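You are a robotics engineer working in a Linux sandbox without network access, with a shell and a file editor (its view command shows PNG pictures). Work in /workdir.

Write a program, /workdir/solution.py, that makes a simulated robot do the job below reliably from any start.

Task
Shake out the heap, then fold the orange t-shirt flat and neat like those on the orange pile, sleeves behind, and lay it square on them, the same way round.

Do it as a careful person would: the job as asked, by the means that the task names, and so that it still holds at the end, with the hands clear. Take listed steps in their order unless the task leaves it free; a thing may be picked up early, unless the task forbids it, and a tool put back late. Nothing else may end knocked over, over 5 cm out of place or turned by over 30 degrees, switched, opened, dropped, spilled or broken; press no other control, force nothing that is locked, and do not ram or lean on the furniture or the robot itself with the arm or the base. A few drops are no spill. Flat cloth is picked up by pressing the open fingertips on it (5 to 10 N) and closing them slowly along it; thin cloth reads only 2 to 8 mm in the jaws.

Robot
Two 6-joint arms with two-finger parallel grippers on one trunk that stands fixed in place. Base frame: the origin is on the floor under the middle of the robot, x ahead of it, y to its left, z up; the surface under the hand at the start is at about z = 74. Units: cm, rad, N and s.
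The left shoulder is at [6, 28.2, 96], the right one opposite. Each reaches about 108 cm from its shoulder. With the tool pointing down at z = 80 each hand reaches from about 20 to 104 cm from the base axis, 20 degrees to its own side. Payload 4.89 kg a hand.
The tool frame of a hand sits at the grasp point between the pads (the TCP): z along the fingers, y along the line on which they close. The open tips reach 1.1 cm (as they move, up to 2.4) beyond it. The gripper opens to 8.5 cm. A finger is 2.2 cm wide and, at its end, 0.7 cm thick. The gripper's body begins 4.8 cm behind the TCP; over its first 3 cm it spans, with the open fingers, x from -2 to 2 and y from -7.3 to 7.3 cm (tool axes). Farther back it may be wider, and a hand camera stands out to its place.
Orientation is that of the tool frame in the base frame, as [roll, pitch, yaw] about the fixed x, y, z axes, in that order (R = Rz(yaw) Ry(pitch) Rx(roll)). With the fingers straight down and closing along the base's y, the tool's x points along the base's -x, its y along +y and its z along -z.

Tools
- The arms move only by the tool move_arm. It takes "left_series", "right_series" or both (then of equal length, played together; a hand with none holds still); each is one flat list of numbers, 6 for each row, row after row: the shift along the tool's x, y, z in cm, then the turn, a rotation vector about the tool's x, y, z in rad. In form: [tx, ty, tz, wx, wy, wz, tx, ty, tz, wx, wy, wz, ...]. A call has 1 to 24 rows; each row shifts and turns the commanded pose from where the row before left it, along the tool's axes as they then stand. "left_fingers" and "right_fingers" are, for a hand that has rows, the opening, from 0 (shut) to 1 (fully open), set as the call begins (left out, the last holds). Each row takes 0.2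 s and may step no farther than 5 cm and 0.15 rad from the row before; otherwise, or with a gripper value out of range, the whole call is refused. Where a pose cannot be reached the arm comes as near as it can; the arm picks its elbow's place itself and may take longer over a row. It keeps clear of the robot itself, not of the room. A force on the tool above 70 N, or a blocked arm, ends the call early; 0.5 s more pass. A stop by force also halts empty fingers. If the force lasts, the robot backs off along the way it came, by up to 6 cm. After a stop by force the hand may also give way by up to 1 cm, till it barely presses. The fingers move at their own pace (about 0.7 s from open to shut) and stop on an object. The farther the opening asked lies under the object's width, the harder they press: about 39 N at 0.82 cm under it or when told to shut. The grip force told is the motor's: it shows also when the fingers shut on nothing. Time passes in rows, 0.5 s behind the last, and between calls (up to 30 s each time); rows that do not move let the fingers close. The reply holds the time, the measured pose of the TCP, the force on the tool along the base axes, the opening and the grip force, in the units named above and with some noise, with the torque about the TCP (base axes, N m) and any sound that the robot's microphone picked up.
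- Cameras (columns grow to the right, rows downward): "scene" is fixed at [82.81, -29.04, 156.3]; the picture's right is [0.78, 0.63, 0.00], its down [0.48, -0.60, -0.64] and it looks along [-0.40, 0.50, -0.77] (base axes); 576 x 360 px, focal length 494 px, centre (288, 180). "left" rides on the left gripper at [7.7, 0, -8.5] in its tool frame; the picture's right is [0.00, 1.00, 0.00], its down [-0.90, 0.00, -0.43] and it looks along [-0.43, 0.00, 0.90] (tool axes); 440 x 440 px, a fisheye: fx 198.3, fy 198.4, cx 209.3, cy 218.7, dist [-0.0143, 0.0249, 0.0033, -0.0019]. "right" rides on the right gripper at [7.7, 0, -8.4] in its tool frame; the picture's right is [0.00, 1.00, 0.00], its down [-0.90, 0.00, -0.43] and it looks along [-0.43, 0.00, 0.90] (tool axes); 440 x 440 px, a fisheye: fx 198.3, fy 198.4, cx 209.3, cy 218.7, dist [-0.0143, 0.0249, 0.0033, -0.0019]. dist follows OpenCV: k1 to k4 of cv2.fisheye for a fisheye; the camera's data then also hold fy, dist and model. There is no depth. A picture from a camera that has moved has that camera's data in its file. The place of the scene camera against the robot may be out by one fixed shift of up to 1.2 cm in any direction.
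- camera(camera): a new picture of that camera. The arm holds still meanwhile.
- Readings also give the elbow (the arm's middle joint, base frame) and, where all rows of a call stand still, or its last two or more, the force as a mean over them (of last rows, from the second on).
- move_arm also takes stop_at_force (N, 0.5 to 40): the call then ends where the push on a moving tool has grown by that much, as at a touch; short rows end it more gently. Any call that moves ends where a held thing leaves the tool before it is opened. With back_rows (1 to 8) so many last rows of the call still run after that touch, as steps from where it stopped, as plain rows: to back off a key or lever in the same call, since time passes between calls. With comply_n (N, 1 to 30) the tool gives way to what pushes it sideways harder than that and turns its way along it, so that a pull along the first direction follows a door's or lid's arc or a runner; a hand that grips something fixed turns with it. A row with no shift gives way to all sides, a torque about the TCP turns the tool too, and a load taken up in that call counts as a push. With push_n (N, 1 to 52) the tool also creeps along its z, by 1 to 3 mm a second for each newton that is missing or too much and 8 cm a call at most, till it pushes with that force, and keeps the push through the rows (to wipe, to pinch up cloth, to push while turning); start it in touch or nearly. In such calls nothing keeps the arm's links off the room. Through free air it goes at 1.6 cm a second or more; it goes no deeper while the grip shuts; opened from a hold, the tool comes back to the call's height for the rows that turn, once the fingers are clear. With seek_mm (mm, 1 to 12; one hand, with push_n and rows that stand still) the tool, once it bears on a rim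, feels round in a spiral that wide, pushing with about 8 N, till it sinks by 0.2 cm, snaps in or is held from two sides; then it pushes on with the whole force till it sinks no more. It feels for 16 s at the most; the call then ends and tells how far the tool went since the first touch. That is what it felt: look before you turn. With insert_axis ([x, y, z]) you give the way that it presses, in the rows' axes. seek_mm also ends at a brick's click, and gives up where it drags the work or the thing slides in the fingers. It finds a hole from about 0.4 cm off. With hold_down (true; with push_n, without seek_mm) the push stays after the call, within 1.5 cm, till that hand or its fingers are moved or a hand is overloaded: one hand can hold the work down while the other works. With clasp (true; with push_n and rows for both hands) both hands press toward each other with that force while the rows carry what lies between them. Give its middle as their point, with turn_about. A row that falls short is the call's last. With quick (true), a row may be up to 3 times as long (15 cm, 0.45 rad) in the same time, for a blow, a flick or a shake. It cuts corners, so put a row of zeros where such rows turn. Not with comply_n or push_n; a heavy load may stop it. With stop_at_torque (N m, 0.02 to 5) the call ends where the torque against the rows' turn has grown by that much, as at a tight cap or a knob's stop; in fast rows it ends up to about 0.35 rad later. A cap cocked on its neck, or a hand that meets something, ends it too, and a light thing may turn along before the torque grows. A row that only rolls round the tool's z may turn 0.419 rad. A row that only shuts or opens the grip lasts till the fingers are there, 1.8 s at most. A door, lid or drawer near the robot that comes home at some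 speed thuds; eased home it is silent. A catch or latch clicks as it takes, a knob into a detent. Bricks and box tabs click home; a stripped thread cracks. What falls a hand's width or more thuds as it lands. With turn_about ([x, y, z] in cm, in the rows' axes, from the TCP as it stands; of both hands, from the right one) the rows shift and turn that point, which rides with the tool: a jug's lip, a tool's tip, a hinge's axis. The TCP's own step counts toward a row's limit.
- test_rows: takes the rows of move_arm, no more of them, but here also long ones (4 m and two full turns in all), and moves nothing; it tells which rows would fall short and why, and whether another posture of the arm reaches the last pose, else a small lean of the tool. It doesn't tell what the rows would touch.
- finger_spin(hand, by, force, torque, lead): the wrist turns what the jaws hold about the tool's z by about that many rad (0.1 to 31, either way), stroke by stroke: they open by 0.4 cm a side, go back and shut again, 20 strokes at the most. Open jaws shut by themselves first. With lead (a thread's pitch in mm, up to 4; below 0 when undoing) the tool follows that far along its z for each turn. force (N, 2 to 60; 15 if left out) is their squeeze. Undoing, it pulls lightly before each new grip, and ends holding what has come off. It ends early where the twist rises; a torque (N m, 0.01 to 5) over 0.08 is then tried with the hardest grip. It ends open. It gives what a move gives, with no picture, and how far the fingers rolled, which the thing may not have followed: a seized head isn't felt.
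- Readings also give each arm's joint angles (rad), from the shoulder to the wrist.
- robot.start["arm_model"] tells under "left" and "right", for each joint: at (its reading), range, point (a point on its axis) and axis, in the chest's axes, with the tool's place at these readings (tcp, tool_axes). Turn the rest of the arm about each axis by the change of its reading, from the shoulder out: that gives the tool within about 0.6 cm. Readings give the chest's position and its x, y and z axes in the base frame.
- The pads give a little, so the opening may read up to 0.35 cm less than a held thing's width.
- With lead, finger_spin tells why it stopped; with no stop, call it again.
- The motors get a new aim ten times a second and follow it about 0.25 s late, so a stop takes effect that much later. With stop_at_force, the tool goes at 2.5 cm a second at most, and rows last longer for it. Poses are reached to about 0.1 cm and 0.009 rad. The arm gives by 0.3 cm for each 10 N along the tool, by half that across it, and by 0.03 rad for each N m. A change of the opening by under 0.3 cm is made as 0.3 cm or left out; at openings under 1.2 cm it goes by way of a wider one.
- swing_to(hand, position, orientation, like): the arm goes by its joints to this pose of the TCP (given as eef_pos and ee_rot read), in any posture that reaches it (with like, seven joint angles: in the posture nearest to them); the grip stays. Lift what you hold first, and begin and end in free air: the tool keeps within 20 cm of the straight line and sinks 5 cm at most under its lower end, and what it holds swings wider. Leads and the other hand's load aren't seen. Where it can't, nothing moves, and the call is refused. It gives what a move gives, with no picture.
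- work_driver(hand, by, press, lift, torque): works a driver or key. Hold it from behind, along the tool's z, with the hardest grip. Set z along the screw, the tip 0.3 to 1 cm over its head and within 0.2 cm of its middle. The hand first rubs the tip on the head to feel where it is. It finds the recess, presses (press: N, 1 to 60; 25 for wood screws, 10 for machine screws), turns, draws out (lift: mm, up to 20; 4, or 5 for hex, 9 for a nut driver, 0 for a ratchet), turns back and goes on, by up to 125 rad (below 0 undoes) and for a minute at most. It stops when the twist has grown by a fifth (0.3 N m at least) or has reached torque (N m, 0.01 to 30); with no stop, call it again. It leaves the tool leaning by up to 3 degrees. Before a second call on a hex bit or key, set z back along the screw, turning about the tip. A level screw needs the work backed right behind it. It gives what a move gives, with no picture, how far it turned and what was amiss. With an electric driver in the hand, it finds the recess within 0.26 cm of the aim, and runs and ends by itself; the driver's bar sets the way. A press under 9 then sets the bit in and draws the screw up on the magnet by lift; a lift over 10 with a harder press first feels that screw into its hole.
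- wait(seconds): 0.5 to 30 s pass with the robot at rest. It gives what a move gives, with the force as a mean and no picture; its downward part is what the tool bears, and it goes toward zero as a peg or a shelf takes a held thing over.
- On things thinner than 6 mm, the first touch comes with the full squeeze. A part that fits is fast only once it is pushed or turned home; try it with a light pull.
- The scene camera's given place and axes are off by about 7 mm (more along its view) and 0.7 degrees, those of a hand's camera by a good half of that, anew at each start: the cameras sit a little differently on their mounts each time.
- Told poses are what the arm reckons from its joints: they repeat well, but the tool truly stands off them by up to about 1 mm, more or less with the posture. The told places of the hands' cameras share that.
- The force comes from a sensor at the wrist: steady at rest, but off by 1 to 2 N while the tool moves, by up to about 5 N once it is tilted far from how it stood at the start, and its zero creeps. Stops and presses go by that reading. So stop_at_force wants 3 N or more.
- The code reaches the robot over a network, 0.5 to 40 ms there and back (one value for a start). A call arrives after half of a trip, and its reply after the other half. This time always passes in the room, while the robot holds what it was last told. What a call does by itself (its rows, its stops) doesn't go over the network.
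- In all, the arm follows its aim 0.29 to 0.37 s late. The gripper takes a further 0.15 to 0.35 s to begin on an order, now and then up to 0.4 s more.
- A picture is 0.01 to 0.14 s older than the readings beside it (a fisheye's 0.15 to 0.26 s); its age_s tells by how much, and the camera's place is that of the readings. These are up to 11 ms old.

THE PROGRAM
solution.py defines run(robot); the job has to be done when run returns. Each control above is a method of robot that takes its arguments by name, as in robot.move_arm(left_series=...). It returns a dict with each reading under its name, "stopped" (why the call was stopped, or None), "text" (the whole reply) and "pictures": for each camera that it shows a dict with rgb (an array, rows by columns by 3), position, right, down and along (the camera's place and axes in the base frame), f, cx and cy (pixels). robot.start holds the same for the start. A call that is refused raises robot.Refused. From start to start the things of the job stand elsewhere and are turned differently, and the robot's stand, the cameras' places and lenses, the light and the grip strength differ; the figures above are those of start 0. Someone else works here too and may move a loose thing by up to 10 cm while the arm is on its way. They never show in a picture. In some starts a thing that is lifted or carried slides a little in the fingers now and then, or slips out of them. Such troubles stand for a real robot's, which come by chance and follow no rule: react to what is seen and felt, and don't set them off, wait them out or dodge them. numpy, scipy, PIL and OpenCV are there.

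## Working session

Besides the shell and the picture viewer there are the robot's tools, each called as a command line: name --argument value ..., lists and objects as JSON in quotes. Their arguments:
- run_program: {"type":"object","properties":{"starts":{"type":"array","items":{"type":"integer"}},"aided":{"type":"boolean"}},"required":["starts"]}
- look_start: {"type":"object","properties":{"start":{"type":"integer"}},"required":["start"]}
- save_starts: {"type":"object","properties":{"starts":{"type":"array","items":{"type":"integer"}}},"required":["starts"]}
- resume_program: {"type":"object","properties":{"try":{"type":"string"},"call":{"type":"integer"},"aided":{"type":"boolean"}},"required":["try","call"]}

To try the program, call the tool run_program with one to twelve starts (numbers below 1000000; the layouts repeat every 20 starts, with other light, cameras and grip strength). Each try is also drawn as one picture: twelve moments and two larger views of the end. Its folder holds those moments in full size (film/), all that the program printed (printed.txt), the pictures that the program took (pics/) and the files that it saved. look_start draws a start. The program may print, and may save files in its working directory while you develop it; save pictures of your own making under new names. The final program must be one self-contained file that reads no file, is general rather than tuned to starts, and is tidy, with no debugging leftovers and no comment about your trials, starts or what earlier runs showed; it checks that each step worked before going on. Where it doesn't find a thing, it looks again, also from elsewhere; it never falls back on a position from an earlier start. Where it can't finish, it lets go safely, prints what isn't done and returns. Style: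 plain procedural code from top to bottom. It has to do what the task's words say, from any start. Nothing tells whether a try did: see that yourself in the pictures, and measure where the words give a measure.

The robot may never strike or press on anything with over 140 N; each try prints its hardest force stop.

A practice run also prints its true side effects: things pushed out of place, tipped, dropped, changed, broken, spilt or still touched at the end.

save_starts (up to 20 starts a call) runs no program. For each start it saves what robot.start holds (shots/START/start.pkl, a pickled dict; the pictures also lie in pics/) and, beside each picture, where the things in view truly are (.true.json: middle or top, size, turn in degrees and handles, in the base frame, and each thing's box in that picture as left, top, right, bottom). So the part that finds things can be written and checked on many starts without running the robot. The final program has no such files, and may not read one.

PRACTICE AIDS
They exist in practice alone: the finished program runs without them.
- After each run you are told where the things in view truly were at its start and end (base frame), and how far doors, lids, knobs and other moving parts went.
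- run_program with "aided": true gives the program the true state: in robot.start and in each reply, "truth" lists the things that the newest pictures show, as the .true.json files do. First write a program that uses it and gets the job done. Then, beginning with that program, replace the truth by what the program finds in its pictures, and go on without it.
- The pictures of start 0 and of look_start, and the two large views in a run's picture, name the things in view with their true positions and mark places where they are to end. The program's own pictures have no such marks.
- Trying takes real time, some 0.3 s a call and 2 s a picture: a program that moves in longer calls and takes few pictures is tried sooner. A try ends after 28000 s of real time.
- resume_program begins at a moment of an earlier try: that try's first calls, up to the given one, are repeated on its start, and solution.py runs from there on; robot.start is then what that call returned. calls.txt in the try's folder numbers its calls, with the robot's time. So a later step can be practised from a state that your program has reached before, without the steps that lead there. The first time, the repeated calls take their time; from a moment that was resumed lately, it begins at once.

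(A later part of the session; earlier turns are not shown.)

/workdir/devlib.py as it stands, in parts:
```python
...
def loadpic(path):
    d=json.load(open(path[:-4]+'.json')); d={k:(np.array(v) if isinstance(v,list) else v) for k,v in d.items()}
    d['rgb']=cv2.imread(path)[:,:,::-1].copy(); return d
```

View /workdir/viz/o.png

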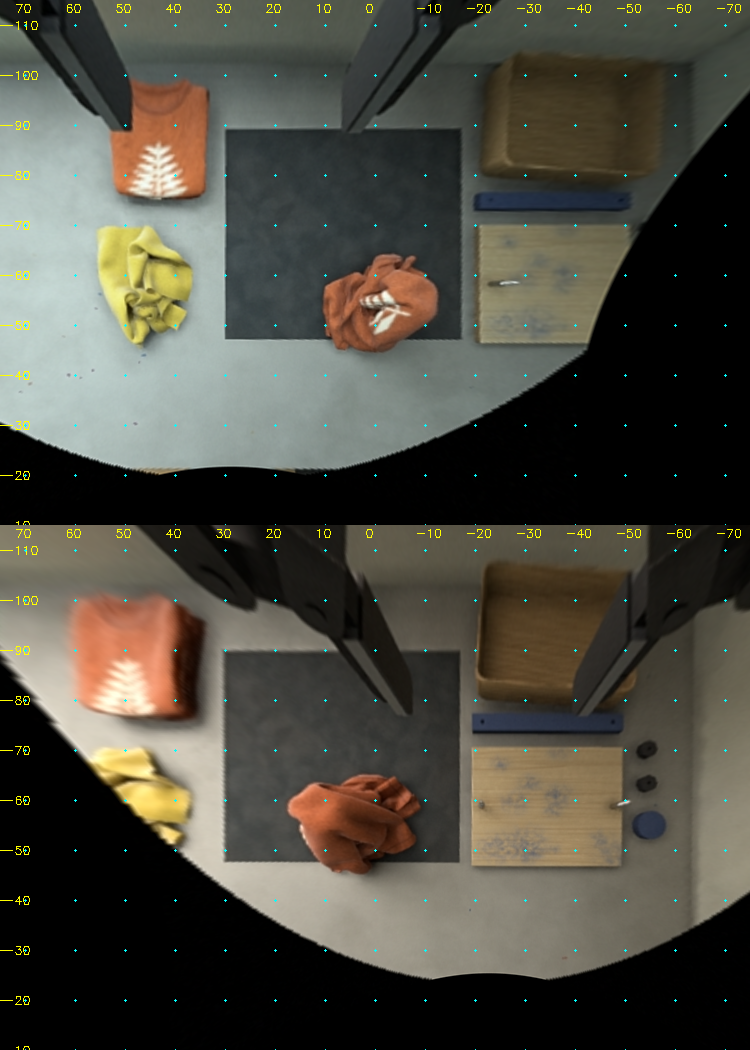

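```bash
cd /workdir; cat > base.py <<'EOF'
import numpy as np
import cv2
from scipy.spatial.transform import Rotation as Rot

HANDS = ("left", "right")
TABLE = 74.0
S = {}


def note(reply):
    S["last"] = reply
    return reply


def pose(hand):
    r = S["last"]
    return np.array(r[hand + "_eef_pos"], float), Rot.from_euler("xyz", r[hand + "_ee_rot"]).as_matrix()


def down(yaw=0.0, pitch=0.0, roll=0.0):
    """Fingers down, turned by yaw about the vertical; pitch lifts them forward, roll to the left."""
    return (Rot.from_euler("z", yaw, degrees=True) * Rot.from_euler("y", -pitch, degrees=True)
            * Rot.from_euler("x", roll, degrees=True)).as_matrix() @ np.diag([-1.0, 1.0, -1.0])


def rows_of(start, poses):
    p, R = start
    rows = []
    for q, Q in poses:
        rows += list(R.T @ (q - p)) + list(Rot.from_matrix(R.T @ Q).as_rotvec())
        p, R = q, Q
    return [float(v) for v in rows]


def play(tracks, fingers=None, **options):
    n = len(next(iter(tracks.values())))
    for i in range(0, n, 24):
        args = dict(options)
        for hand, poses in tracks.items():
            args[hand + "_series"] = rows_of(S["aim"][hand], poses[i:i + 24])
            if fingers and hand in fingers:
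                args[hand + "_fingers"] = float(fingers[hand])
        reply = note(S["robot"].move_arm(**args))
        for hand, poses in tracks.items():
            S["aim"][hand] = poses[i:i + 24][-1]
            if reply["stopped"] or "push_n" in options:
                S["aim"][hand] = pose(hand)
        if reply["stopped"]:
            break
    return reply


def line(a, b, n):
    turn = Rot.from_matrix(a[1].T @ b[1]).as_rotvec()
    return [(a[0] + (b[0] - a[0]) * k / n, a[1] @ Rot.from_rotvec(turn * k / n).as_matrix()) for k in range(1, n + 1)]


def route(ways, step=4.5, turn=0.14):
    at = {h: S["aim"][h] for h in ways}
    tracks = {h: [] for h in ways}
    for i in range(len(next(iter(ways.values())))):
        to, n = {}, 1
        for h in ways:
            p, R = ways[h][i]
            to[h] = (at[h][0] if p is None else np.array(p, float), at[h][1] if R is None else R)
            n = max(n, np.ceil(np.linalg.norm(to[h][0] - at[h][0]) / step),
                    np.ceil(Rot.from_matrix(at[h][1].T @ to[h][1]).magnitude() / turn))
        for h in ways:
            tracks[h] += line(at[h], to[h], int(n))
        at = to
    return tracks


def go(ways, fingers=None, step=4.5, turn=0.14, **options):
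    return play(route(ways, step, turn), fingers, **options)


def hold(fingers, rows=4, **options):
    return play({h: [S["aim"][h]] * rows for h in fingers}, fingers, **options)


def look(camera):
    return note(S["robot"].camera(camera=camera))["pictures"][camera]


def begin(robot):
    S["robot"] = robot
    note(robot.start)
    S["aim"] = {h: pose(h) for h in HANDS}


def show(tag):
    r = S["last"]
    print(tag, "t=%.1f" % r["time"], r["stopped"], *[(h[0], r[h + "_eef_pos"], "F", r[h + "_wrist_force"], "gap", r[h + "_finger_gap"], r[h + "_grasp_force"]) for h in HANDS])
    for t in r.get("truth", []) if isinstance(r.get("truth"), list) else []:
        if t["name"] == "orange t-shirt":
            print("    ", {k: v for k, v in t.items() if k not in ("box", "name", "corners")})
EOF
cat > e1.py <<'EOF'

def run(robot):
    begin(robot)
    print(robot.start.get("truth"))
    r = go({"left": [((84, 42, 96), down())], "right": [((56, 0, 100), down())]})
    print(r["text"], r.keys(), r["pictures"].keys())
    show("a")
    look("left"); r = look("right"); print(S["last"]["text"]); print(S["last"].get("truth"))
    go({"left": [((60, 45, 110), down(-90, 60))], "right": [((55, 0, 82), None)]})
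    show("b")
    hold({"right": 0}, 6)
    show("c")
    go({"right": [((55, 0, 138), None)]})
    show("d")
    look("left"); look("right"); look("scene")
    show("e")
    go({"left": [((55, 45, 100), down(-90, 70))]})
    look("left")
    show("f")
EOF
cat base.py e1.py > solution.py
```

```text
(no output)
```

run_program --starts '[0]' --aided true

```text
start 0: the program crashed; ended at 14 s after 9 calls; force stops 0; side effects: te shirt is still touched; picture: runs/002_start0/film.png
truly, at the start (base frame, cm): orange t-shirt middle [54.8, 1.5, 77.6], its own corners (two of the hem, then the upper outer ends) [[48.8, 1.3, 74.4], [54.5, 1.8, 74.3], [58.2, -7.8, 74.3], [50.5, 8.6, 74.3]], the middle of its top edge [63.2, 0.1, 74.4], 19% lying open; clamp board middle [58.5, -33.5, 76.9], turned -90.0 degrees; blue clamp bar middle [74.7, -33.5, 74.7], turned -90.0 degrees; black knob nut middle [63.0, -52.7, 74.8], turned 90.0 degrees; yellow napkin middle [57.4, 45.8, 76.1], its own corners [[53.3, 51.2, 74.0], [49.5, 39.9, 75.0], [55.0, 38.0, 74.1], [69.3, 56.1, 74.1]], 26% lying open; round blue block middle [55.0, -53.5, 74.8], turned 90.0 degrees; black knob nut middle [69.5, -52.7, 74.8], turned 90.0 degrees; shallow wooden tray middle [89.2, -34.4, 76.2], turned -94.0 degrees; folded orange t-shirt middle [85.9, 42.6, 77.1], turned -90.0 degrees
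truly, at the end (base frame, cm): orange t-shirt middle [53.8, 0.8, 122.4], its own corners (two of the hem, then the upper outer ends) [[49.7, -2.6, 117.4], [52.0, 0.1, 121.5], [59.6, -4.3, 111.6], [46.7, 2.3, 108.6]], the middle of its top edge [55.0, 1.6, 110.5], 13% lying open; yellow napkin middle [57.4, 45.8, 76.1], its own corners [[53.3, 51.2, 74.0], [49.5, 39.9, 75.0], [55.0, 38.0, 74.1], [69.3, 56.1, 74.1]], 26% lying open; folded orange t-shirt middle [85.9, 42.6, 77.1], turned -90.0 degrees; folded orange t-shirt middle [86.9, 42.9, 75.0], turned -93.0 degrees
.4]], 'top_z': 86.4, 'own_corners': [[48.8, 1.3, 74.4], [54.5, 1.8, 74.3], [58.2, -7.8, 74.3], [50.5, 8.6, 74.3]], 'lies_open': 0.19, 'neck': [63.2, 0.1, 74.4]}, {'name': 'folded orange t-shirt', 'centre': [85.9, 42.6, 77.1], 'size': [18.9, 22.9, 2.1], 'yaw': -90.0, 'tilt': 0, 'foot_top_z': [76.1, 78.2]}, {'name': 'folded orange t-shirt', 'centre': [86.9, 42.9, 75.0], 'size': [18.9, 22.9, 2.1], 'yaw': -93.0, 'tilt': 0, 'foot_top_z': [73.8, 76.2]}, {'name': 'yellow napkin', 'centre': [57.4, 45.8, 76.1], 'corners': [[45.5, 47.3, 74.1], [51.9, 38.4, 75.2], [69.8, 45.1, 74.1], [69.3, 56.1, 74.1]], 'top_z': 80.5, 'own_corners': [[53.3, 51.2, 74.0], [49.5, 39.9, 75.0], [55.0, 38.0, 74.1], [69.3, 56.1, 74.1]], 'lies_open': 0.26}, {'name': 'clamp board', 'centre': [58.5, -33.5, 76.9], 'size': [29.0, 23.0, 5.8], 'yaw': -90.0, 'tilt': 0, 'foot_top_z': [74.0, 79.8]}]
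b t=5.7 None ('l', [60.06, 45.01, 109.98], 'F', [0.2, -1.6, 0.4], 'gap', 8.51, 0.1) ('r', [55.06, -0.01, 81.98], 'F', [-0.4, 0.0, 1.0], 'gap', 8.51, 0.3)
     {'centre': [54.9, 1.7, 77.3], 'top_z': 84.9, 'own_corners': [[48.8, 1.3, 74.4], [54.5, 1.8, 74.3], [58.2, -7.8, 74.3], [50.5, 8.6, 74.3]], 'lies_open': 0.19, 'neck': [63.2, 0.1, 74.3]}
c t=10.0 None ('l', [60.05, 44.97, 110.0], 'F', [0.3, -1.4, 0.5], 'gap', 8.51, 0.1) ('r', [55.06, -0.02, 81.96], 'F', [-0.3, 0.3, 1.0], 'gap', 0.81, 36.8)
     {'centre': [54.8, 1.8, 77.1], 'top_z': 84.6, 'own_corners': [[48.7, 1.3, 74.4], [54.2, 1.9, 74.3], [58.2, -7.7, 74.3], [50.5, 8.6, 74.3]], 'lies_open': 0.19, 'neck': [63.4, 0.1, 74.3]}
d t=13.6 None ('l', [60.05, 44.98, 110.0], 'F', [-0.1, -2.0, 0.2], 'gap', 8.51, 0.1) ('r', [54.99, -0.11, 133.99], 'F', [-1.3, 0.2, 0.3], 'gap', 0.81, 36.9)
     {'centre': [53.8, 0.7, 122.4], 'top_z': 136.6, 'own_corners': [[49.5, -2.5, 117.4], [51.9, 0.1, 121.5], [59.7, -4.3, 111.6], [46.6, 2.0, 108.7]], 'lies_open': 0.12, 'neck': [55.1, 1.4, 110.5]}
Traceback (most recent call last):
  File "solution.py", line 113, in run
    show("e")
    ~~~~^^^^^
  File "solution.py", line 94, in show
    print(tag, "t=%.1f" % r["time"], r["stopped"], *[(h[0], r[h + "_eef_pos"], "F", r[h + "_wrist_force"], "gap", r[h + "_finger_gap"], r[h + "_grasp_force"]) for h in HANDS])
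                          ~^^^^^^^^
KeyError: 'time'
```

```bash
cd /workdir; ls -R runs/002_start0; cat runs/002_start0/calls.txt; cut -c1-400 runs/002_start0/printed.txt | head -70
```

```text
runs/002_start0:
calls.txt
film
film.png
pics
printed.txt
solution.py

runs/002_start0/film:
00_0s.png
01_0s.png
02_6s.png
03_6s.png
04_6s.png
05_14s.png
06_14s.png
07_14s.png
08_14s.png
09_14s.png
10_14s.png
11_14s.png

runs/002_start0/pics:
000_left.json
000_left.png
000_right.json
000_right.png
000_scene.json
000_scene.png
002_left.json
002_left.png
003_right.json
003_right.png
009_left.json
009_left.png
010_right.json
010_right.png
011_scene.json
011_scene.png
1 2.1 s move_arm
2 2.2 s camera
3 2.2 s camera
4 5.7 s move_arm
5 10.0 s move_arm
6 13.6 s move_arm
7 13.6 s camera
8 13.6 s camera
9 13.7 s camera
[{'name': 'orange t-shirt', 'centre': [54.8, 1.5, 77.6], 'corners': [[45.6, 8.1, 74.3], [52.0, -7.9, 74.4], [63.6, -5.0, 76.8], [57.8, 10.9, 74.4]], 'top_z': 86.4, 'own_corners': [[48.8, 1.3, 74.4], [54.5, 1.8, 74.3], [58.2, -7.8, 74.3], [50.5, 8.6, 74.3]], 'lies_open': 0.19, 'neck': [63.2, 0.1, 74.4]}, {'name': 'clamp board', 'centre': [58.5, -33.5, 76.9], 'size': [29.0, 23.0, 5.8], 'yaw': -90.0,
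time: 2.1
left_eef_pos: [84.05, 41.99, 96.03]
left_ee_rot: [-3.14, -0.001, -3.141]
left_wrist_force: [-0.2, -0.4, -0.3]
left_torque: [0.07, -0.04, -0.01]
left_finger_gap: 8.51
left_grasp_force: 0.1
left_joint angles: [-0.173, 0.733, 0.0, 1.025, 1.756, 1.569, -0.173]
left_elbow: [34.1, 46.2, 127.61]
right_eef_pos: [56.05, 0.02, 99.99]
right_ee_rot: [-3.14, 0.0, -3.141]
right_wrist_force: [-0.4, -0.5, -0.2]
right_torque: [0.07, -0.06, 0.0]
right_finger_gap: 8.51
right_grasp_force: 0.1
right_joint angles: [0.492, 0.394, 0.0, 1.461, 1.855, 1.573, 0.492]
right_elbow: [20.11, -33.68, 135.19]
left joints allow a turn about the tool's z of: [2.793, -3.142]
right joints allow a turn about the tool's z of: [2.443, -3.491]
chest position: [-0.0, 0.02, 95.98]
chest axes: [[1.0, 0.0001, 0.0], [-0.0001, 1.0, -0.0001], [0.0, 0.0001, 1.0]] dict_keys(['stopped', 'text', 'time', 'left_eef_pos', 'left_ee_rot', 'left_wrist_force', 'left_torque', 'left_finger_gap', 'left_grasp_force', 'left_joint angles', 'left_elbow', 'right_eef_pos', 'right_ee_rot', 'right_wrist_force', 'right_torque', 'right_finger_gap', 'right_grasp_force', 'right_joint angles', 'right_elbo
a t=2.1 None ('l', [84.05, 41.99, 96.03], 'F', [-0.2, -0.4, -0.3], 'gap', 8.51, 0.1) ('r', [56.05, 0.02, 99.99], 'F', [-0.4, -0.5, -0.2], 'gap', 8.51, 0.1)
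     {'centre': [54.8, 1.5, 77.6], 'top_z': 86.4, 'own_corners': [[48.8, 1.3, 74.4], [54.5, 1.8, 74.3], [58.2, -7.8, 74.3], [50.5, 8.6, 74.3]], 'lies_open': 0.19, 'neck': [63.2, 0.1, 74.4]}
taken
[{'name': 'orange t-shirt', 'centre': [54.8, 1.5, 77.6], 'corners': [[45.6, 8.1, 74.3], [52.0, -7.9, 74.4], [63.6, -5.0, 76.8], [57.8, 10.9, 74.4]], 'top_z': 86.4, 'own_corners': [[48.8, 1.3, 74.4], [54.5, 1.8, 74.3], [58.2, -7.8, 74.3], [50.5, 8.6, 74.3]], 'lies_open': 0.19, 'neck': [63.2, 0.1, 74.4]}, {'name': 'folded orange t-shirt', 'centre': [85.9, 42.6, 77.1], 'size': [18.9, 22.9, 2.1], 'yaw
b t=5.7 None ('l', [60.06, 45.01, 109.98], 'F', [0.2, -1.6, 0.4], 'gap', 8.51, 0.1) ('r', [55.06, -0.01, 81.98], 'F', [-0.4, 0.0, 1.0], 'gap', 8.51, 0.3)
     {'centre': [54.9, 1.7, 77.3], 'top_z': 84.9, 'own_corners': [[48.8, 1.3, 74.4], [54.5, 1.8, 74.3], [58.2, -7.8, 74.3], [50.5, 8.6, 74.3]], 'lies_open': 0.19, 'neck': [63.2, 0.1, 74.3]}
c t=10.0 None ('l', [60.05, 44.97, 110.0], 'F', [0.3, -1.4, 0.5], 'gap', 8.51, 0.1) ('r', [55.06, -0.02, 81.96], 'F', [-0.3, 0.3, 1.0], 'gap', 0.81, 36.8)
     {'centre': [54.8, 1.8, 77.1], 'top_z': 84.6, 'own_corners': [[48.7, 1.3, 74.4], [54.2, 1.9, 74.3], [58.2, -7.7, 74.3], [50.5, 8.6, 74.3]], 'lies_open': 0.19, 'neck': [63.4, 0.1, 74.3]}
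d t=13.6 None ('l', [60.05, 44.98, 110.0], 'F', [-0.1, -2.0, 0.2], 'gap', 8.51, 0.1) ('r', [54.99, -0.11, 133.99], 'F', [-1.3, 0.2, 0.3], 'gap', 0.81, 36.9)
     {'centre': [53.8, 0.7, 122.4], 'top_z': 136.6, 'own_corners': [[49.5, -2.5, 117.4], [51.9, 0.1, 121.5], [59.7, -4.3, 111.6], [46.6, 2.0, 108.7]], 'lies_open': 0.12, 'neck': [55.1, 1.4, 110.5]}
Traceback (most recent call last):
  File "solution.py", line 113, in run
    show("e")
    ~~~~^^^^^
  File "solution.py", line 94, in show
    print(tag, "t=%.1f" % r["time"], r["stopped"], *[(h[0], r[h + "_eef_pos"], "F", r[h + "_wrist_force"], "gap", r[h + "_finger_gap"], r[h + "_grasp_force"]) for h in HANDS])
                          ~^^^^^^^^
KeyError: 'time'
```

View /workdir/runs/002_start0/film.png

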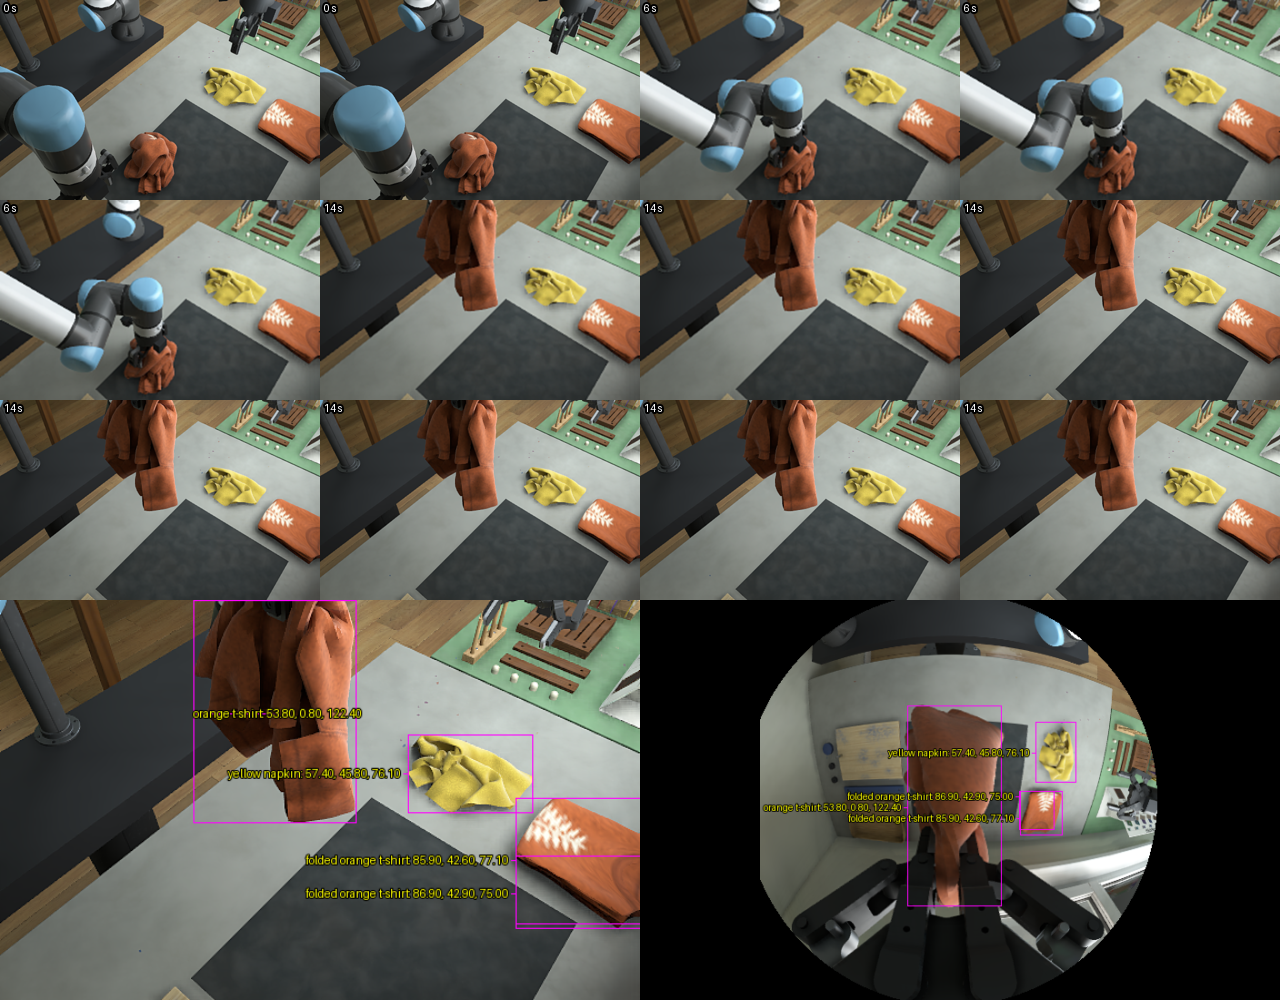

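```bash
cd /workdir; cat > sheet.py <<'EOF'
import sys, glob, cv2, numpy as np
def sheet(files, out, cols=3, scale=1.0):
    ims=[]
    for f in files:
        im=cv2.imread(f)
        if im.shape[1]!=440: im=cv2.resize(im,(440,int(im.shape[0]*440/im.shape[1])),interpolation=cv2.INTER_AREA)
        im=cv2.copyMakeBorder(im,0,max(0,440-im.shape[0]),0,0,0)[:440]
        cv2.putText(im,f.split('/')[-1][:-4],(2,12),0,0.45,(0,255,255),1); ims.append(im)
    while len(ims)%cols: ims.append(np.zeros_like(ims[0]))
    im=np.vstack([np.hstack(ims[i:i+cols]) for i in range(0,len(ims),cols)])
    if scale!=1: im=cv2.resize(im,None,fx=scale,fy=scale,interpolation=cv2.INTER_CUBIC if scale>1 else cv2.INTER_AREA)
    cv2.imwrite(out,im)
if __name__=='__main__':
    sheet(sys.argv[3:], 'viz/s.png', int(sys.argv[1]), float(sys.argv[2]))
EOF
python3 sheet.py 2 1.5 runs/002_start0/pics/{002_left,003_right,009_left,010_right}.png
```

```text
(no output)
```

View /workdir/viz/s.png

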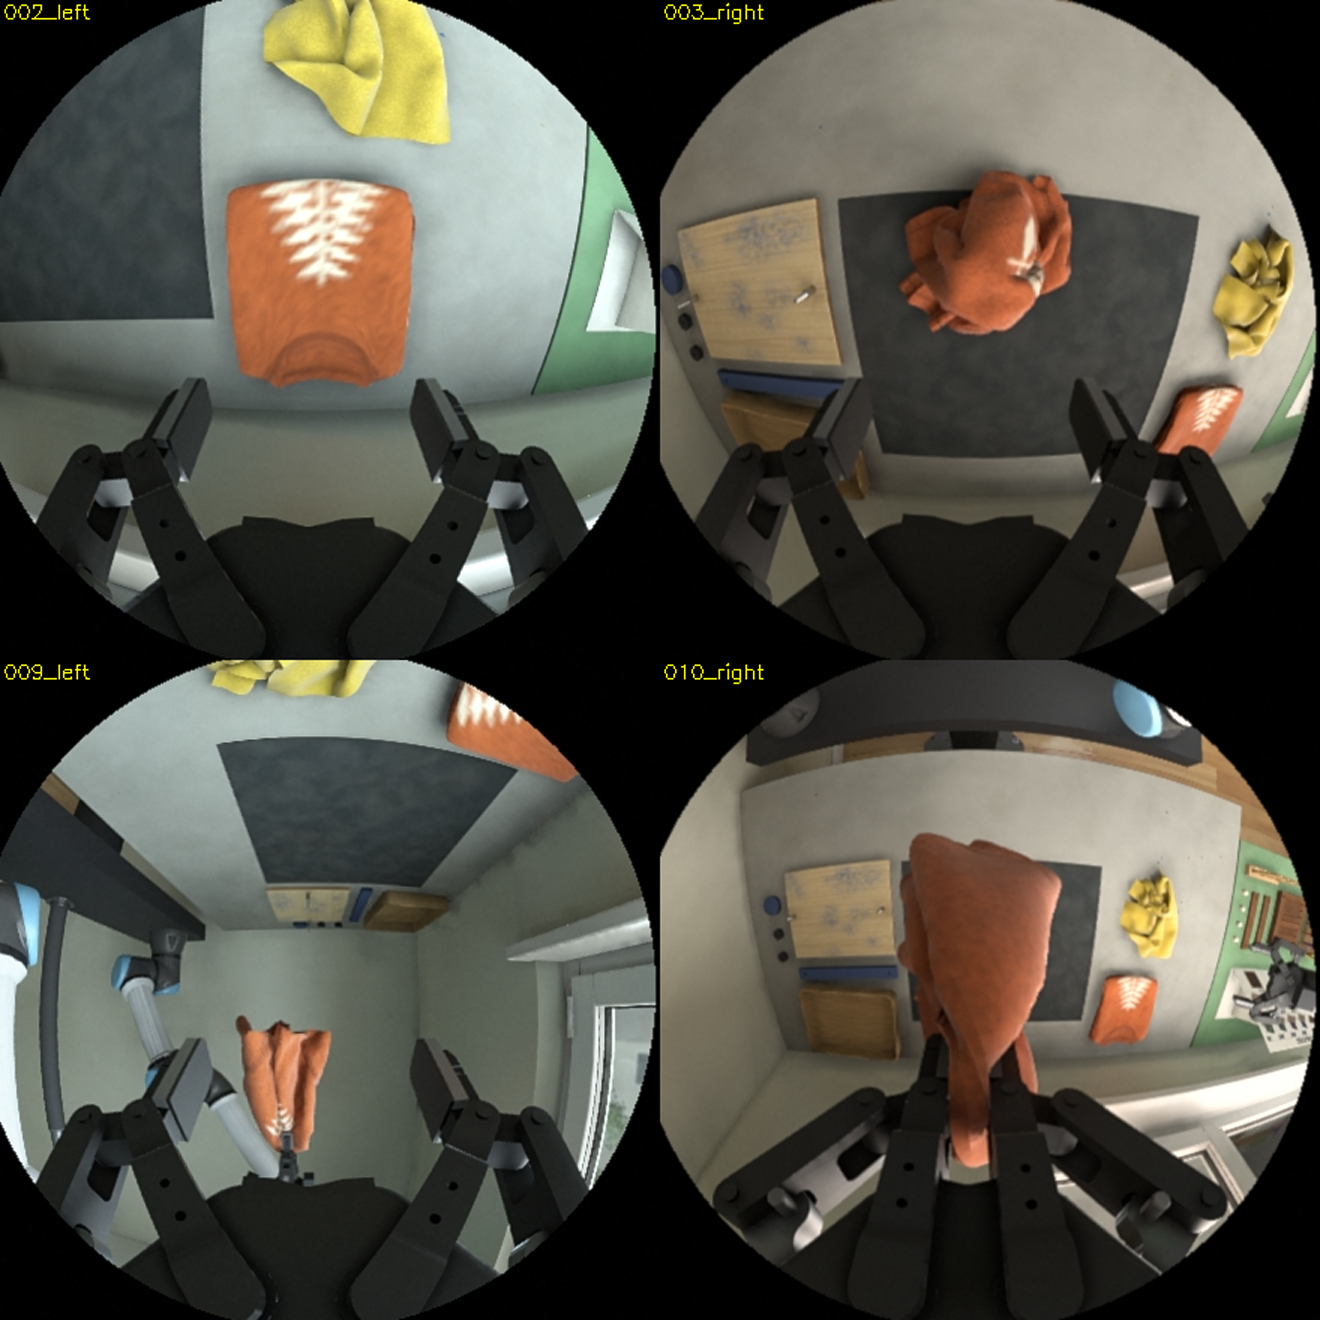

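```bash
cd /workdir; cat > kin.py <<'EOF'
import numpy as np, pickle
from scipy.spatial.transform import Rotation as Rot
from scipy.optimize import least_squares
from base import down
M=pickle.load(open('shots/0/start.pkl','rb'))['arm_model']
IDX=[0,1,3,4,5,6]
def fk(hand,q,points=False):
    m=M[hand]; R=np.eye(3); t=np.zeros(3); pts=[]
    for j,i in enumerate(IDX):
        a=np.array(m['axis'][i]); a/=np.linalg.norm(a); p=np.array(m['point'][i])
        pts.append(R@p+t+[0,0,96])
        Q=Rot.from_rotvec(a*(q[j]-m['at'][i])).as_matrix()
        t=t+R@(p-Q@p); R=R@Q
    out=(R@np.array(m['tcp'])+t+[0,0,96], R@np.array(m['tool_axes']).T)
    return out+(pts,) if points else out
def ik(hand,p,R,q0=None):
    m=M[hand]
    if q0 is None: q0=np.array(m['at'])[IDX]
    lo=np.array(m['range'])[IDX,0]; hi=np.array(m['range'])[IDX,1]
    def f(q):
        a,A=fk(hand,q); return np.r_[a-p,20*Rot.from_matrix(A.T@R).as_rotvec()]
    r=least_squares(f,np.clip(q0,lo+1e-3,hi-1e-3),bounds=(lo,hi))
    return r.x,np.linalg.norm(r.fun)
EOF
python3 -c "
from kin import *
for hand in ('left','right'):
  for name,R,z in (('down',down(),76),('down',down(),120),('pitch45',down(0,45),76)):
    print(hand,name,z)
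    for x in range(100,19,-10):
        print(x,' '.join('%s'%('#' if ik(hand,np.array([x,y,z]),R)[1]<0.1 else '.') for y in range(50,-51,-10)))
"
python3 -c "
from devlib import *
def ray(pic,uv):
    x=(uv[0]-pic['cx'])/pic['f']; y=(uv[1]-pic['cy'])/pic['fy']; d=np.hypot(x,y); t=d; k=pic['dist']
    for _ in range(10): t2=t*t; t=d/(1+t2*(k[0]+t2*(k[1]+t2*(k[2]+t2*k[3]))))
    return np.sin(t)*(x/d*pic['right']+y/d*pic['down'])+np.cos(t)*pic['along']
p=loadpic('runs/002_start0/pics/009_left.png'); q=loadpic('runs/002_start0/pics/010_right.png')
print(p['position'],ray(p,(340,199)),ray(p,(339,192)),ray(p,(435,178)),ray(p,(360,200)),ray(p,(358,188)))
print(q['position'],ray(q,(300,302)),ray(q,(400,270)),ray(q,(380,270)))
"

```

```text
left down 76
100 . . . . . . . . . . .
90 # # # # # . . . . . .
80 # # # # # # # . . . .
70 # # # # # # # # . . .
60 # # # # # # # # # . .
50 # # # # # # # # # . .
40 # # # # # # # # # # .
30 # . # # # # # # # # .
20 . . . # # # # # # # .
left down 120
100 . . . . . . . . . . .
90 . . . . . . . . . . .
80 # # # # . . . . . . .
70 # # # # # # . . . . .
60 # # # # # # # . . . .
50 # # # # # # # # . . .
40 # # # # # # # # . . .
30 # # # # # # # # # . .
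20 # # # # # # # # # . .
left pitch45 76
100 # # # # # # . . . . .
90 # # # # # # # . . . .
80 # # # # # # # # . . .
70 # # # # # # # # # . .
60 # # # # # # # # # # .
50 # # # # # # # # # # .
40 . . . # # # # # # # .
30 . . . # # # # # # # #
20 . . . . # # # # # # #
right down 76
100 . . . . . . . . . . .
90 . . . . . . # # # # #
80 . . . . # # # # # # #
70 . . . # # # # # # # #
60 . . # # # # # # # # #
50 . . # # # # # # # # #
40 . # # # # # # # # # #
30 . # # # # # # # # . #
20 . # # # # # # # . . .
right down 120
100 . . . . . . . . . . .
90 . . . . . . . . . . .
80 . . . . . . . # # # #
70 . . . . . # # # # # #
60 . . . . # # # # # # #
50 . . . # # # # # # # #
40 . . . # # # # # # # #
30 . . # # # # # # # # #
20 . . # # # # # # # # #
right pitch45 76
100 . . . . . # # # # # #
90 . . . . # # # # # # #
80 . . . # # # # # # # #
70 . . # # # # # # # # #
60 . # # # # # # # # # #
50 . # # # # # # # # # #
40 . # # # # # # # . . .
30 # # # # # # # # . . .
20 # # # # # # # . . . .
[ 60.05  56.11 107.5 ] [ 0.61225471 -0.77573314 -0.15276263] [ 0.60734465 -0.77249404 -0.18532692] [ 0.88975687 -0.41319472 -0.19388903] [ 0.68773198 -0.71209175 -0.14107238] [ 0.67854707 -0.70800254 -0.19562605]
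[ 47.29  -0.16 142.45] [ 0.70640838  0.42837514 -0.56349578] [ 0.43432872  0.80422387 -0.40570422] [ 0.47311848  0.74605342 -0.46859781]
```

```bash
cd /workdir; python3 - <<'EOF'
s=open('base.py').read()
s=s.replace('''    return note(S["robot"].camera(camera=camera))["pictures"][camera]''','''    reply = S["robot"].camera(camera=camera)
    if reply.get("truth"):
        S["last"]["truth"] = reply["truth"]
    return reply["pictures"][camera]''')
s+='''

def truth():
    for t in S["last"].get("truth") or []:
        if t["name"] == "orange t-shirt":
            S["truth"] = t
    return S["truth"]
'''
open('base.py','w').write(s)
EOF
cat > e2.py <<'EOF'

def pinch(hand, xy, yaw, opening=0.45):
    go({hand: [((xy[0], xy[1], 92), down(yaw)), ((xy[0], xy[1], 78.5), None)]}, {hand: opening})
    show("above")
    hold({hand: opening}, 6, push_n=6)
    show("pressed")
    hold({hand: 0}, 1, push_n=6)
    show("shut")


def run(robot):
    begin(robot)
    t = truth()
    c = np.array(t["own_corners"])
    a, b = (2, 3) if c[2, 1] < c[3, 1] else (3, 2)
    pinch("right", c[a] + (0, 1, 0), 90)
    look("right")
    go({"right": [((c[a, 0], c[a, 1], 82), None), ((55, -22, 92), None)]})
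    show("lifted")
    look("left")
    c = np.array(truth()["own_corners"])
    pinch("left", c[b] + (0, -1, 0), -90)
    look("left")
    go({"right": [(None, None), ((60, -20, 128), down(90, 45))], "left": [((c[b, 0], c[b, 1], 82), None), ((60, 25, 128), down(-90, 45))]})
    show("up")
    look("scene"); look("left")
    for k in range(6):
        go({"right": [((60, -22 - 2 * k, 128), None)], "left": [((60, 25, 128), None)]})
        show("stretch")
        if abs(S["last"]["right_wrist_force"][1] - S["last"]["left_wrist_force"][1]) > 12:
            break
    look("scene"); look("left")
EOF
cat base.py e2.py > solution.py
```

```text
(no output)
```

run_program --starts '[0,10]' --aided true

```text
start 0: the program ran to its end; ended at 22 s after 16 calls; force stops 0; side effects: te shirt is still touched; picture: runs/003_start0/film.png
truly, at the start (base frame, cm): orange t-shirt middle [54.8, 1.5, 77.6], its own corners (two of the hem, then the upper outer ends) [[48.8, 1.3, 74.4], [54.5, 1.8, 74.3], [58.2, -7.8, 74.3], [50.5, 8.6, 74.3]], the middle of its top edge [63.2, 0.1, 74.4], 19% lying open; clamp board middle [58.5, -33.5, 76.9], turned -90.0 degrees; blue clamp bar middle [74.7, -33.5, 74.7], turned -90.0 degrees; black knob nut middle [63.0, -52.7, 74.8], turned 90.0 degrees; yellow napkin middle [57.4, 45.8, 76.1], its own corners [[53.3, 51.2, 74.0], [49.5, 39.9, 75.0], [55.0, 38.0, 74.1], [69.3, 56.1, 74.1]], 26% lying open; round blue block middle [55.0, -53.5, 74.8], turned 90.0 degrees; black knob nut middle [69.5, -52.7, 74.8], turned 90.0 degrees; shallow wooden tray middle [89.2, -34.4, 76.2], turned -94.0 degrees; folded orange t-shirt middle [85.9, 42.6, 77.1], turned -90.0 degrees
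truly, at the end (base frame, cm): orange t-shirt middle [59.7, 4.2, 119.7], its own corners (two of the hem, then the upper outer ends) [[59.6, 16.9, 101.0], [58.4, -10.9, 102.5], [59.6, -19.9, 124.7], [60.0, 22.8, 123.8]], the middle of its top edge [60.5, 3.4, 118.0], 15% lying open
shut t=8.3 None ('l', [63.65, 28.77, 111.64], 'F', [-0.1, -0.2, -0.3], 'gap', 8.51, 0.0) ('r', [58.23, -6.76, 77.09], 'F', [-1.6, -0.3, 5.0], 'gap', 0.18, 39.2)
     {'centre': [55.0, 1.2, 77.4], 'top_z': 85.5, 'own_corners': [[48.8, 1.2, 74.4], [54.5, 1.8, 74.3], [57.9, -7.3, 74.2], [50.5, 8.6, 74.3]], 'lies_open': 0.18, 'neck': [63.2, 0.1, 74.4]}
lifted t=10.3 None ('l', [63.66, 28.75, 111.64], 'F', [0.0, 0.0, -0.2], 'gap', 8.51, 0.1) ('r', [54.95, -22.1, 91.8], 'F', [0.0, 0.1, 0.1], 'gap', 0.18, 38.8)
     {'centre': [54.1, -7.3, 78.3], 'top_z': 90.2, 'own_corners': [[48.4, -1.0, 74.4], [53.4, -5.7, 74.3], [54.2, -23.0, 88.1], [53.0, 6.8, 74.3]], 'lies_open': 0.3, 'neck': [63.8, -11.4, 74.4]}
above t=14.0 None ('l', [52.96, 5.73, 78.51], 'F', [0.0, 0.2, 0.8], 'gap', 3.81, 0.1) ('r', [54.96, -22.09, 91.78], 'F', [-0.5, 0.5, 0.4], 'gap', 0.18, 38.6)
     {'centre': [54.1, -7.2, 78.3], 'top_z': 90.2, 'own_corners': [[48.4, -1.0, 74.4], [53.4, -5.7, 74.3], [54.2, -23.0, 88.0], [53.0, 6.8, 74.3]], 'lies_open': 0.3, 'neck': [63.8, -11.4, 74.4]}
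pressed t=15.9 None ('l', [52.99, 5.75, 77.28], 'F', [-0.1, 0.1, 1.1], 'gap', 3.81, 0.0) ('r', [54.96, -22.09, 91.78], 'F', [-0.5, 0.5, 0.1], 'gap', 0.18, 38.8)
     {'centre': [54.1, -7.2, 78.2], 'top_z': 90.2, 'own_corners': [[48.4, -1.0, 74.4], [53.4, -5.7, 74.3], [54.2, -23.0, 88.0], [53.1, 6.8, 74.3]], 'lies_open': 0.3, 'neck': [63.8, -11.4, 74.4]}
shut t=17.8 None ('l', [52.99, 5.76, 77.17], 'F', [-0.1, -1.3, 5.6], 'gap', 0.55, 27.5) ('r', [54.95, -22.09, 91.78], 'F', [-0.3, 0.4, 0.2], 'gap', 0.18, 38.4)
     {'centre': [54.0, -7.1, 78.2], 'top_z': 90.2, 'own_corners': [[48.4, -1.0, 74.4], [53.4, -5.7, 74.3], [54.2, -23.0, 88.0], [53.4, 7.2, 74.3]], 'lies_open': 0.29, 'neck': [63.5, -11.0, 74.4]}
up t=21.3 None ('l', [60.16, 24.71, 127.92], 'F', [-0.1, -4.6, 0.2], 'gap', 0.55, 27.0) ('r', [60.01, -20.2, 127.82], 'F', [-1.3, 3.6, 0.6], 'gap', 0.18, 38.4)
     {'centre': [59.9, 5.1, 119.5], 'top_z': 128.8, 'own_corners': [[59.7, 18.3, 100.7], [59.6, -10.1, 102.1], [59.4, -18.2, 124.4], [60.0, 22.8, 123.9]], 'lies_open': 0.15, 'neck': [60.6, 4.4, 117.4]}
stretch t=22.3 None ('l', [60.13, 24.67, 127.92], 'F', [-0.1, -8.0, 0.0], 'gap', 0.55, 26.4) ('r', [59.97, -22.06, 127.85], 'F', [-0.7, 5.8, 0.5], 'gap', 0.18, 38.4)
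     {'centre': [59.7, 4.2, 119.7], 'top_z': 128.8, 'own_corners': [[59.6, 16.9, 101.0], [58.5, -10.9, 102.5], [59.6, -19.9, 124.7], [60.0, 22.8, 123.8]], 'lies_open': 0.15, 'neck': [60.5, 3.4, 118.0]}

start 10: the program ran to its end; ended at 22 s after 16 calls; force stops 0; side effects: te shirt is still touched; picture: runs/003_start10/film.png
truly, at the start (base frame, cm): orange t-shirt middle [54.1, 0.5, 77.6], its own corners (two of the hem, then the upper outer ends) [[60.2, 0.7, 74.4], [54.5, 0.2, 74.3], [50.8, 9.8, 74.3], [58.5, -6.6, 74.3]], the middle of its top edge [45.8, 1.9, 74.2], 19% lying open; clamp board middle [58.5, -33.5, 76.9], turned -90.0 degrees; yellow napkin middle [57.4, 45.8, 76.1], its own corners [[53.3, 51.2, 74.0], [49.5, 39.9, 75.0], [55.0, 38.0, 74.1], [69.3, 56.1, 74.1]], 26% lying open; blue clamp bar middle [74.7, -33.5, 74.7], turned -90.0 degrees
truly, at the end (base frame, cm): orange t-shirt middle [60.9, -3.4, 119.7], its own corners (two of the hem, then the upper outer ends) [[60.9, -18.2, 102.6], [64.2, 9.7, 102.2], [59.8, 22.8, 124.7], [60.5, -18.7, 122.8]], the middle of its top edge [60.3, -0.8, 117.4], 15% lying open
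None ('l', [57.46, 22.48, 106.41], 'F', [0.1, 0.2, 0.1], 'gap', 8.51, 0.0) ('r', [58.5, -5.57, 77.24], 'F', [0.8, -0.5, 6.4], 'gap', 0.44, 34.6)
     {'centre': [54.2, 0.4, 77.4], 'top_z': 86.1, 'own_corners': [[60.3, 0.8, 74.4], [54.7, 0.2, 74.3], [50.8, 9.8, 74.3], [58.9, -6.4, 74.2]], 'lies_open': 0.18, 'neck': [45.7, 1.7, 74.2]}
lifted t=10.6 None ('l', [57.47, 22.46, 106.41], 'F', [-0.1, 0.0, 0.3], 'gap', 8.51, 0.0) ('r', [54.97, -21.97, 91.76], 'F', [0.9, -0.1, -1.4], 'gap', 0.36, 34.8)
     {'centre': [53.4, -11.8, 79.4], 'top_z': 90.6, 'own_corners': [[62.3, -5.7, 74.4], [56.1, -4.5, 74.4], [48.4, 1.8, 74.3], [55.5, -22.8, 86.8]], 'lies_open': 0.25, 'neck': [46.8, -15.7, 74.3]}
above t=14.3 None ('l', [48.35, 0.79, 78.52], 'F', [-0.2, -0.1, 0.4], 'gap', 3.8, 0.0) ('r', [54.97, -21.99, 91.76], 'F', [-0.5, 0.1, -1.1], 'gap', 0.32, 34.3)
     {'centre': [53.4, -11.8, 79.2], 'top_z': 90.4, 'own_corners': [[62.3, -5.7, 74.4], [56.1, -4.5, 74.4], [48.4, 1.8, 74.3], [55.8, -22.7, 86.0]], 'lies_open': 0.25, 'neck': [46.7, -15.7, 74.2]}
pressed t=16.2 None ('l', [48.38, 0.8, 77.28], 'F', [0.1, 0.3, 0.2], 'gap', 3.8, 0.1) ('r', [54.97, -21.98, 91.77], 'F', [-0.4, 0.0, -1.2], 'gap', 0.32, 33.7)
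     {'centre': [53.4, -11.8, 79.2], 'top_z': 90.4, 'own_corners': [[62.3, -5.7, 74.4], [56.1, -4.5, 74.3], [48.4, 1.8, 74.3], [56.0, -22.7, 86.0]], 'lies_open': 0.25, 'neck': [46.7, -15.7, 74.2]}
shut t=17.9 None ('l', [48.42, 0.81, 76.89], 'F', [-0.5, -0.7, 4.8], 'gap', 0.25, 34.7) ('r', [54.96, -21.99, 91.77], 'F', [-0.5, 0.1, -1.0], 'gap', 0.32, 34.8)
     {'centre': [53.4, -11.8, 79.2], 'top_z': 90.4, 'own_corners': [[62.3, -5.7, 74.4], [56.1, -4.5, 74.4], [48.6, 1.6, 74.2], [56.1, -22.7, 85.8]], 'lies_open': 0.25, 'neck': [46.7, -15.7, 74.2]}
up t=21.5 None ('l', [59.95, 24.71, 127.95], 'F', [-0.3, -3.3, -0.8], 'gap', 0.25, 34.6) ('r', [59.99, -19.84, 127.88], 'F', [0.9, 3.8, -3.3], 'gap', 0.32, 35.1)
     {'centre': [61.0, -2.5, 119.5], 'top_z': 128.9, 'own_corners': [[63.6, -17.7, 103.2], [63.3, 10.0, 101.8], [59.8, 23.0, 124.6], [60.6, -17.2, 122.8]], 'lies_open': 0.17, 'neck': [59.8, 0.0, 116.6]}
stretch t=22.4 None ('l', [59.93, 24.66, 127.96], 'F', [-0.6, -6.0, -0.8], 'gap', 0.25, 35.1) ('r', [59.99, -21.68, 127.9], 'F', [0.6, 6.9, -2.4], 'gap', 0.32, 34.8)
     {'centre': [60.9, -3.4, 119.7], 'top_z': 129.0, 'own_corners': [[60.9, -18.2, 102.6], [64.2, 9.7, 102.2], [59.8, 22.8, 124.7], [60.5, -18.7, 122.8]], 'lies_open': 0.16, 'neck': [60.3, -0.8, 117.4]}
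```

```bash
cd /workdir; ls runs
```

```text
002_start0
003_start0
003_start10
```

View /workdir/runs/003_start0/film.png

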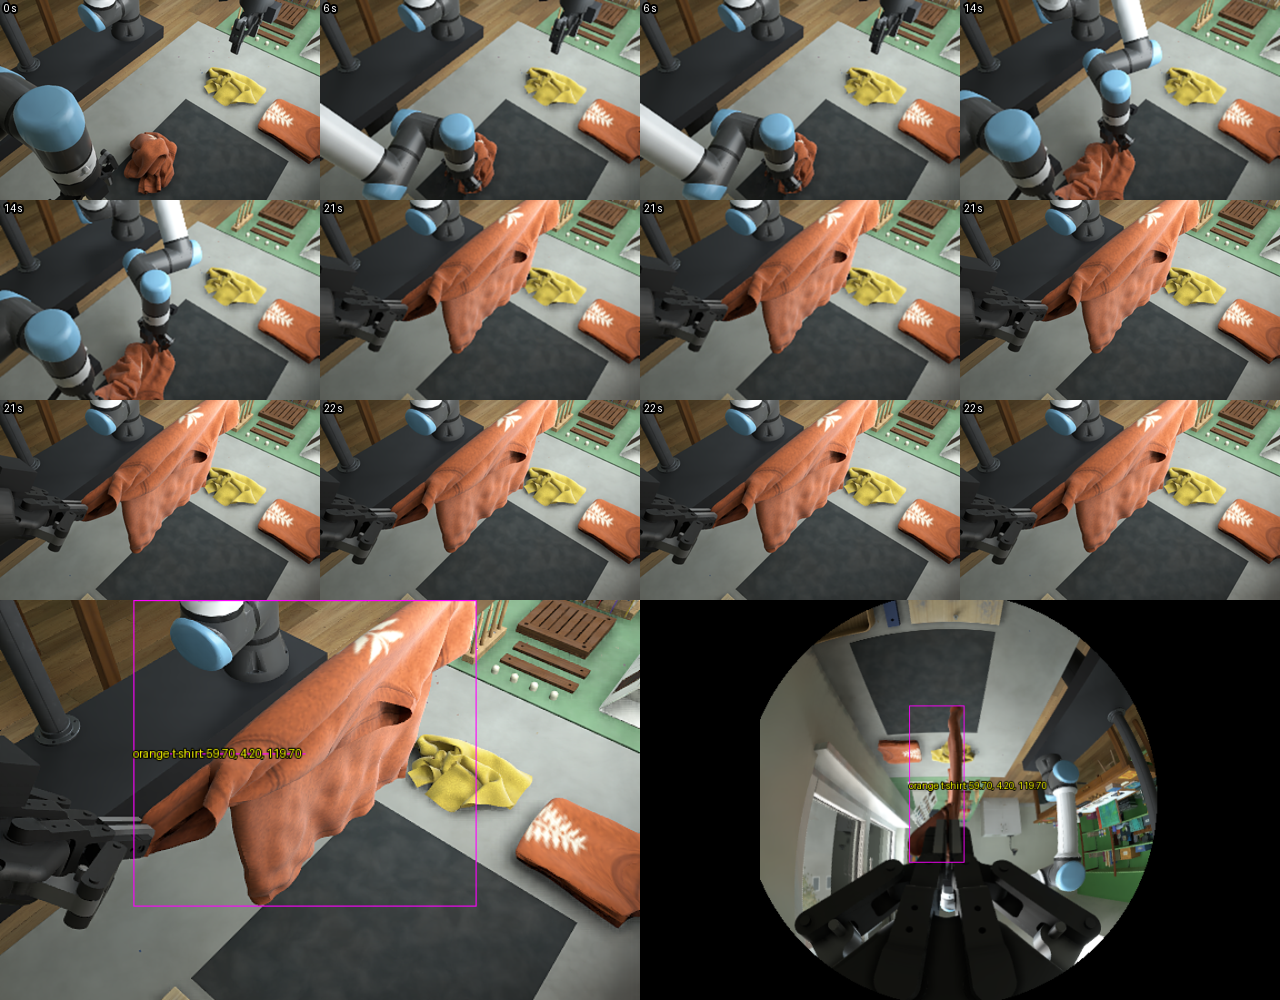

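```bash
cd /workdir; grep -v centre runs/003_start0/printed.txt | head -4; ls -la --time-style=full-iso runs/003_start*/ | grep -E "film.png|printed|solution"; ls runs/003_start0/pics | grep png
```

```text
above t=3.7 None ('l', [63.67, 28.77, 111.63], 'F', [0.3, -0.3, -0.1], 'gap', 8.51, 0.1) ('r', [58.23, -6.76, 78.61], 'F', [-0.8, -0.5, 0.7], 'gap', 3.81, 0.1)
pressed t=5.6 None ('l', [63.66, 28.77, 111.64], 'F', [0.0, 0.0, -0.1], 'gap', 8.51, 0.2) ('r', [58.18, -6.78, 77.68], 'F', [-0.8, 0.2, 1.1], 'gap', 3.81, 0.1)
shut t=8.3 None ('l', [63.65, 28.77, 111.64], 'F', [-0.1, -0.2, -0.3], 'gap', 8.51, 0.0) ('r', [58.23, -6.76, 77.09], 'F', [-1.6, -0.3, 5.0], 'gap', 0.18, 39.2)
lifted t=10.3 None ('l', [63.66, 28.75, 111.64], 'F', [0.0, 0.0, -0.2], 'gap', 8.51, 0.1) ('r', [54.95, -22.1, 91.8], 'F', [0.0, 0.1, 0.1], 'gap', 0.18, 38.8)
-rw-r--r-- 1 agent agent 1313052 1970-01-01 00:00:00.000000000 +0000 film.png
-rw-r--r-- 1 agent agent    3200 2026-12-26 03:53:49.799847737 +0000 printed.txt
-rw-r--r-- 1 agent agent    4603 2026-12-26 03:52:01.455027764 +0000 solution.py
-rw-r--r-- 1 agent agent 1233411 1970-01-01 00:00:00.000000000 +0000 film.png
-rw-r--r-- 1 agent agent    3206 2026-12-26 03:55:06.560742991 +0000 printed.txt
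-rw-r--r-- 1 agent agent    4603 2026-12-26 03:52:02.419429851 +0000 solution.py
000_left.png
000_right.png
000_scene.png
005_right.png
007_left.png
012_left.png
015_scene.png
016_left.png
018_scene.png
019_left.png
```

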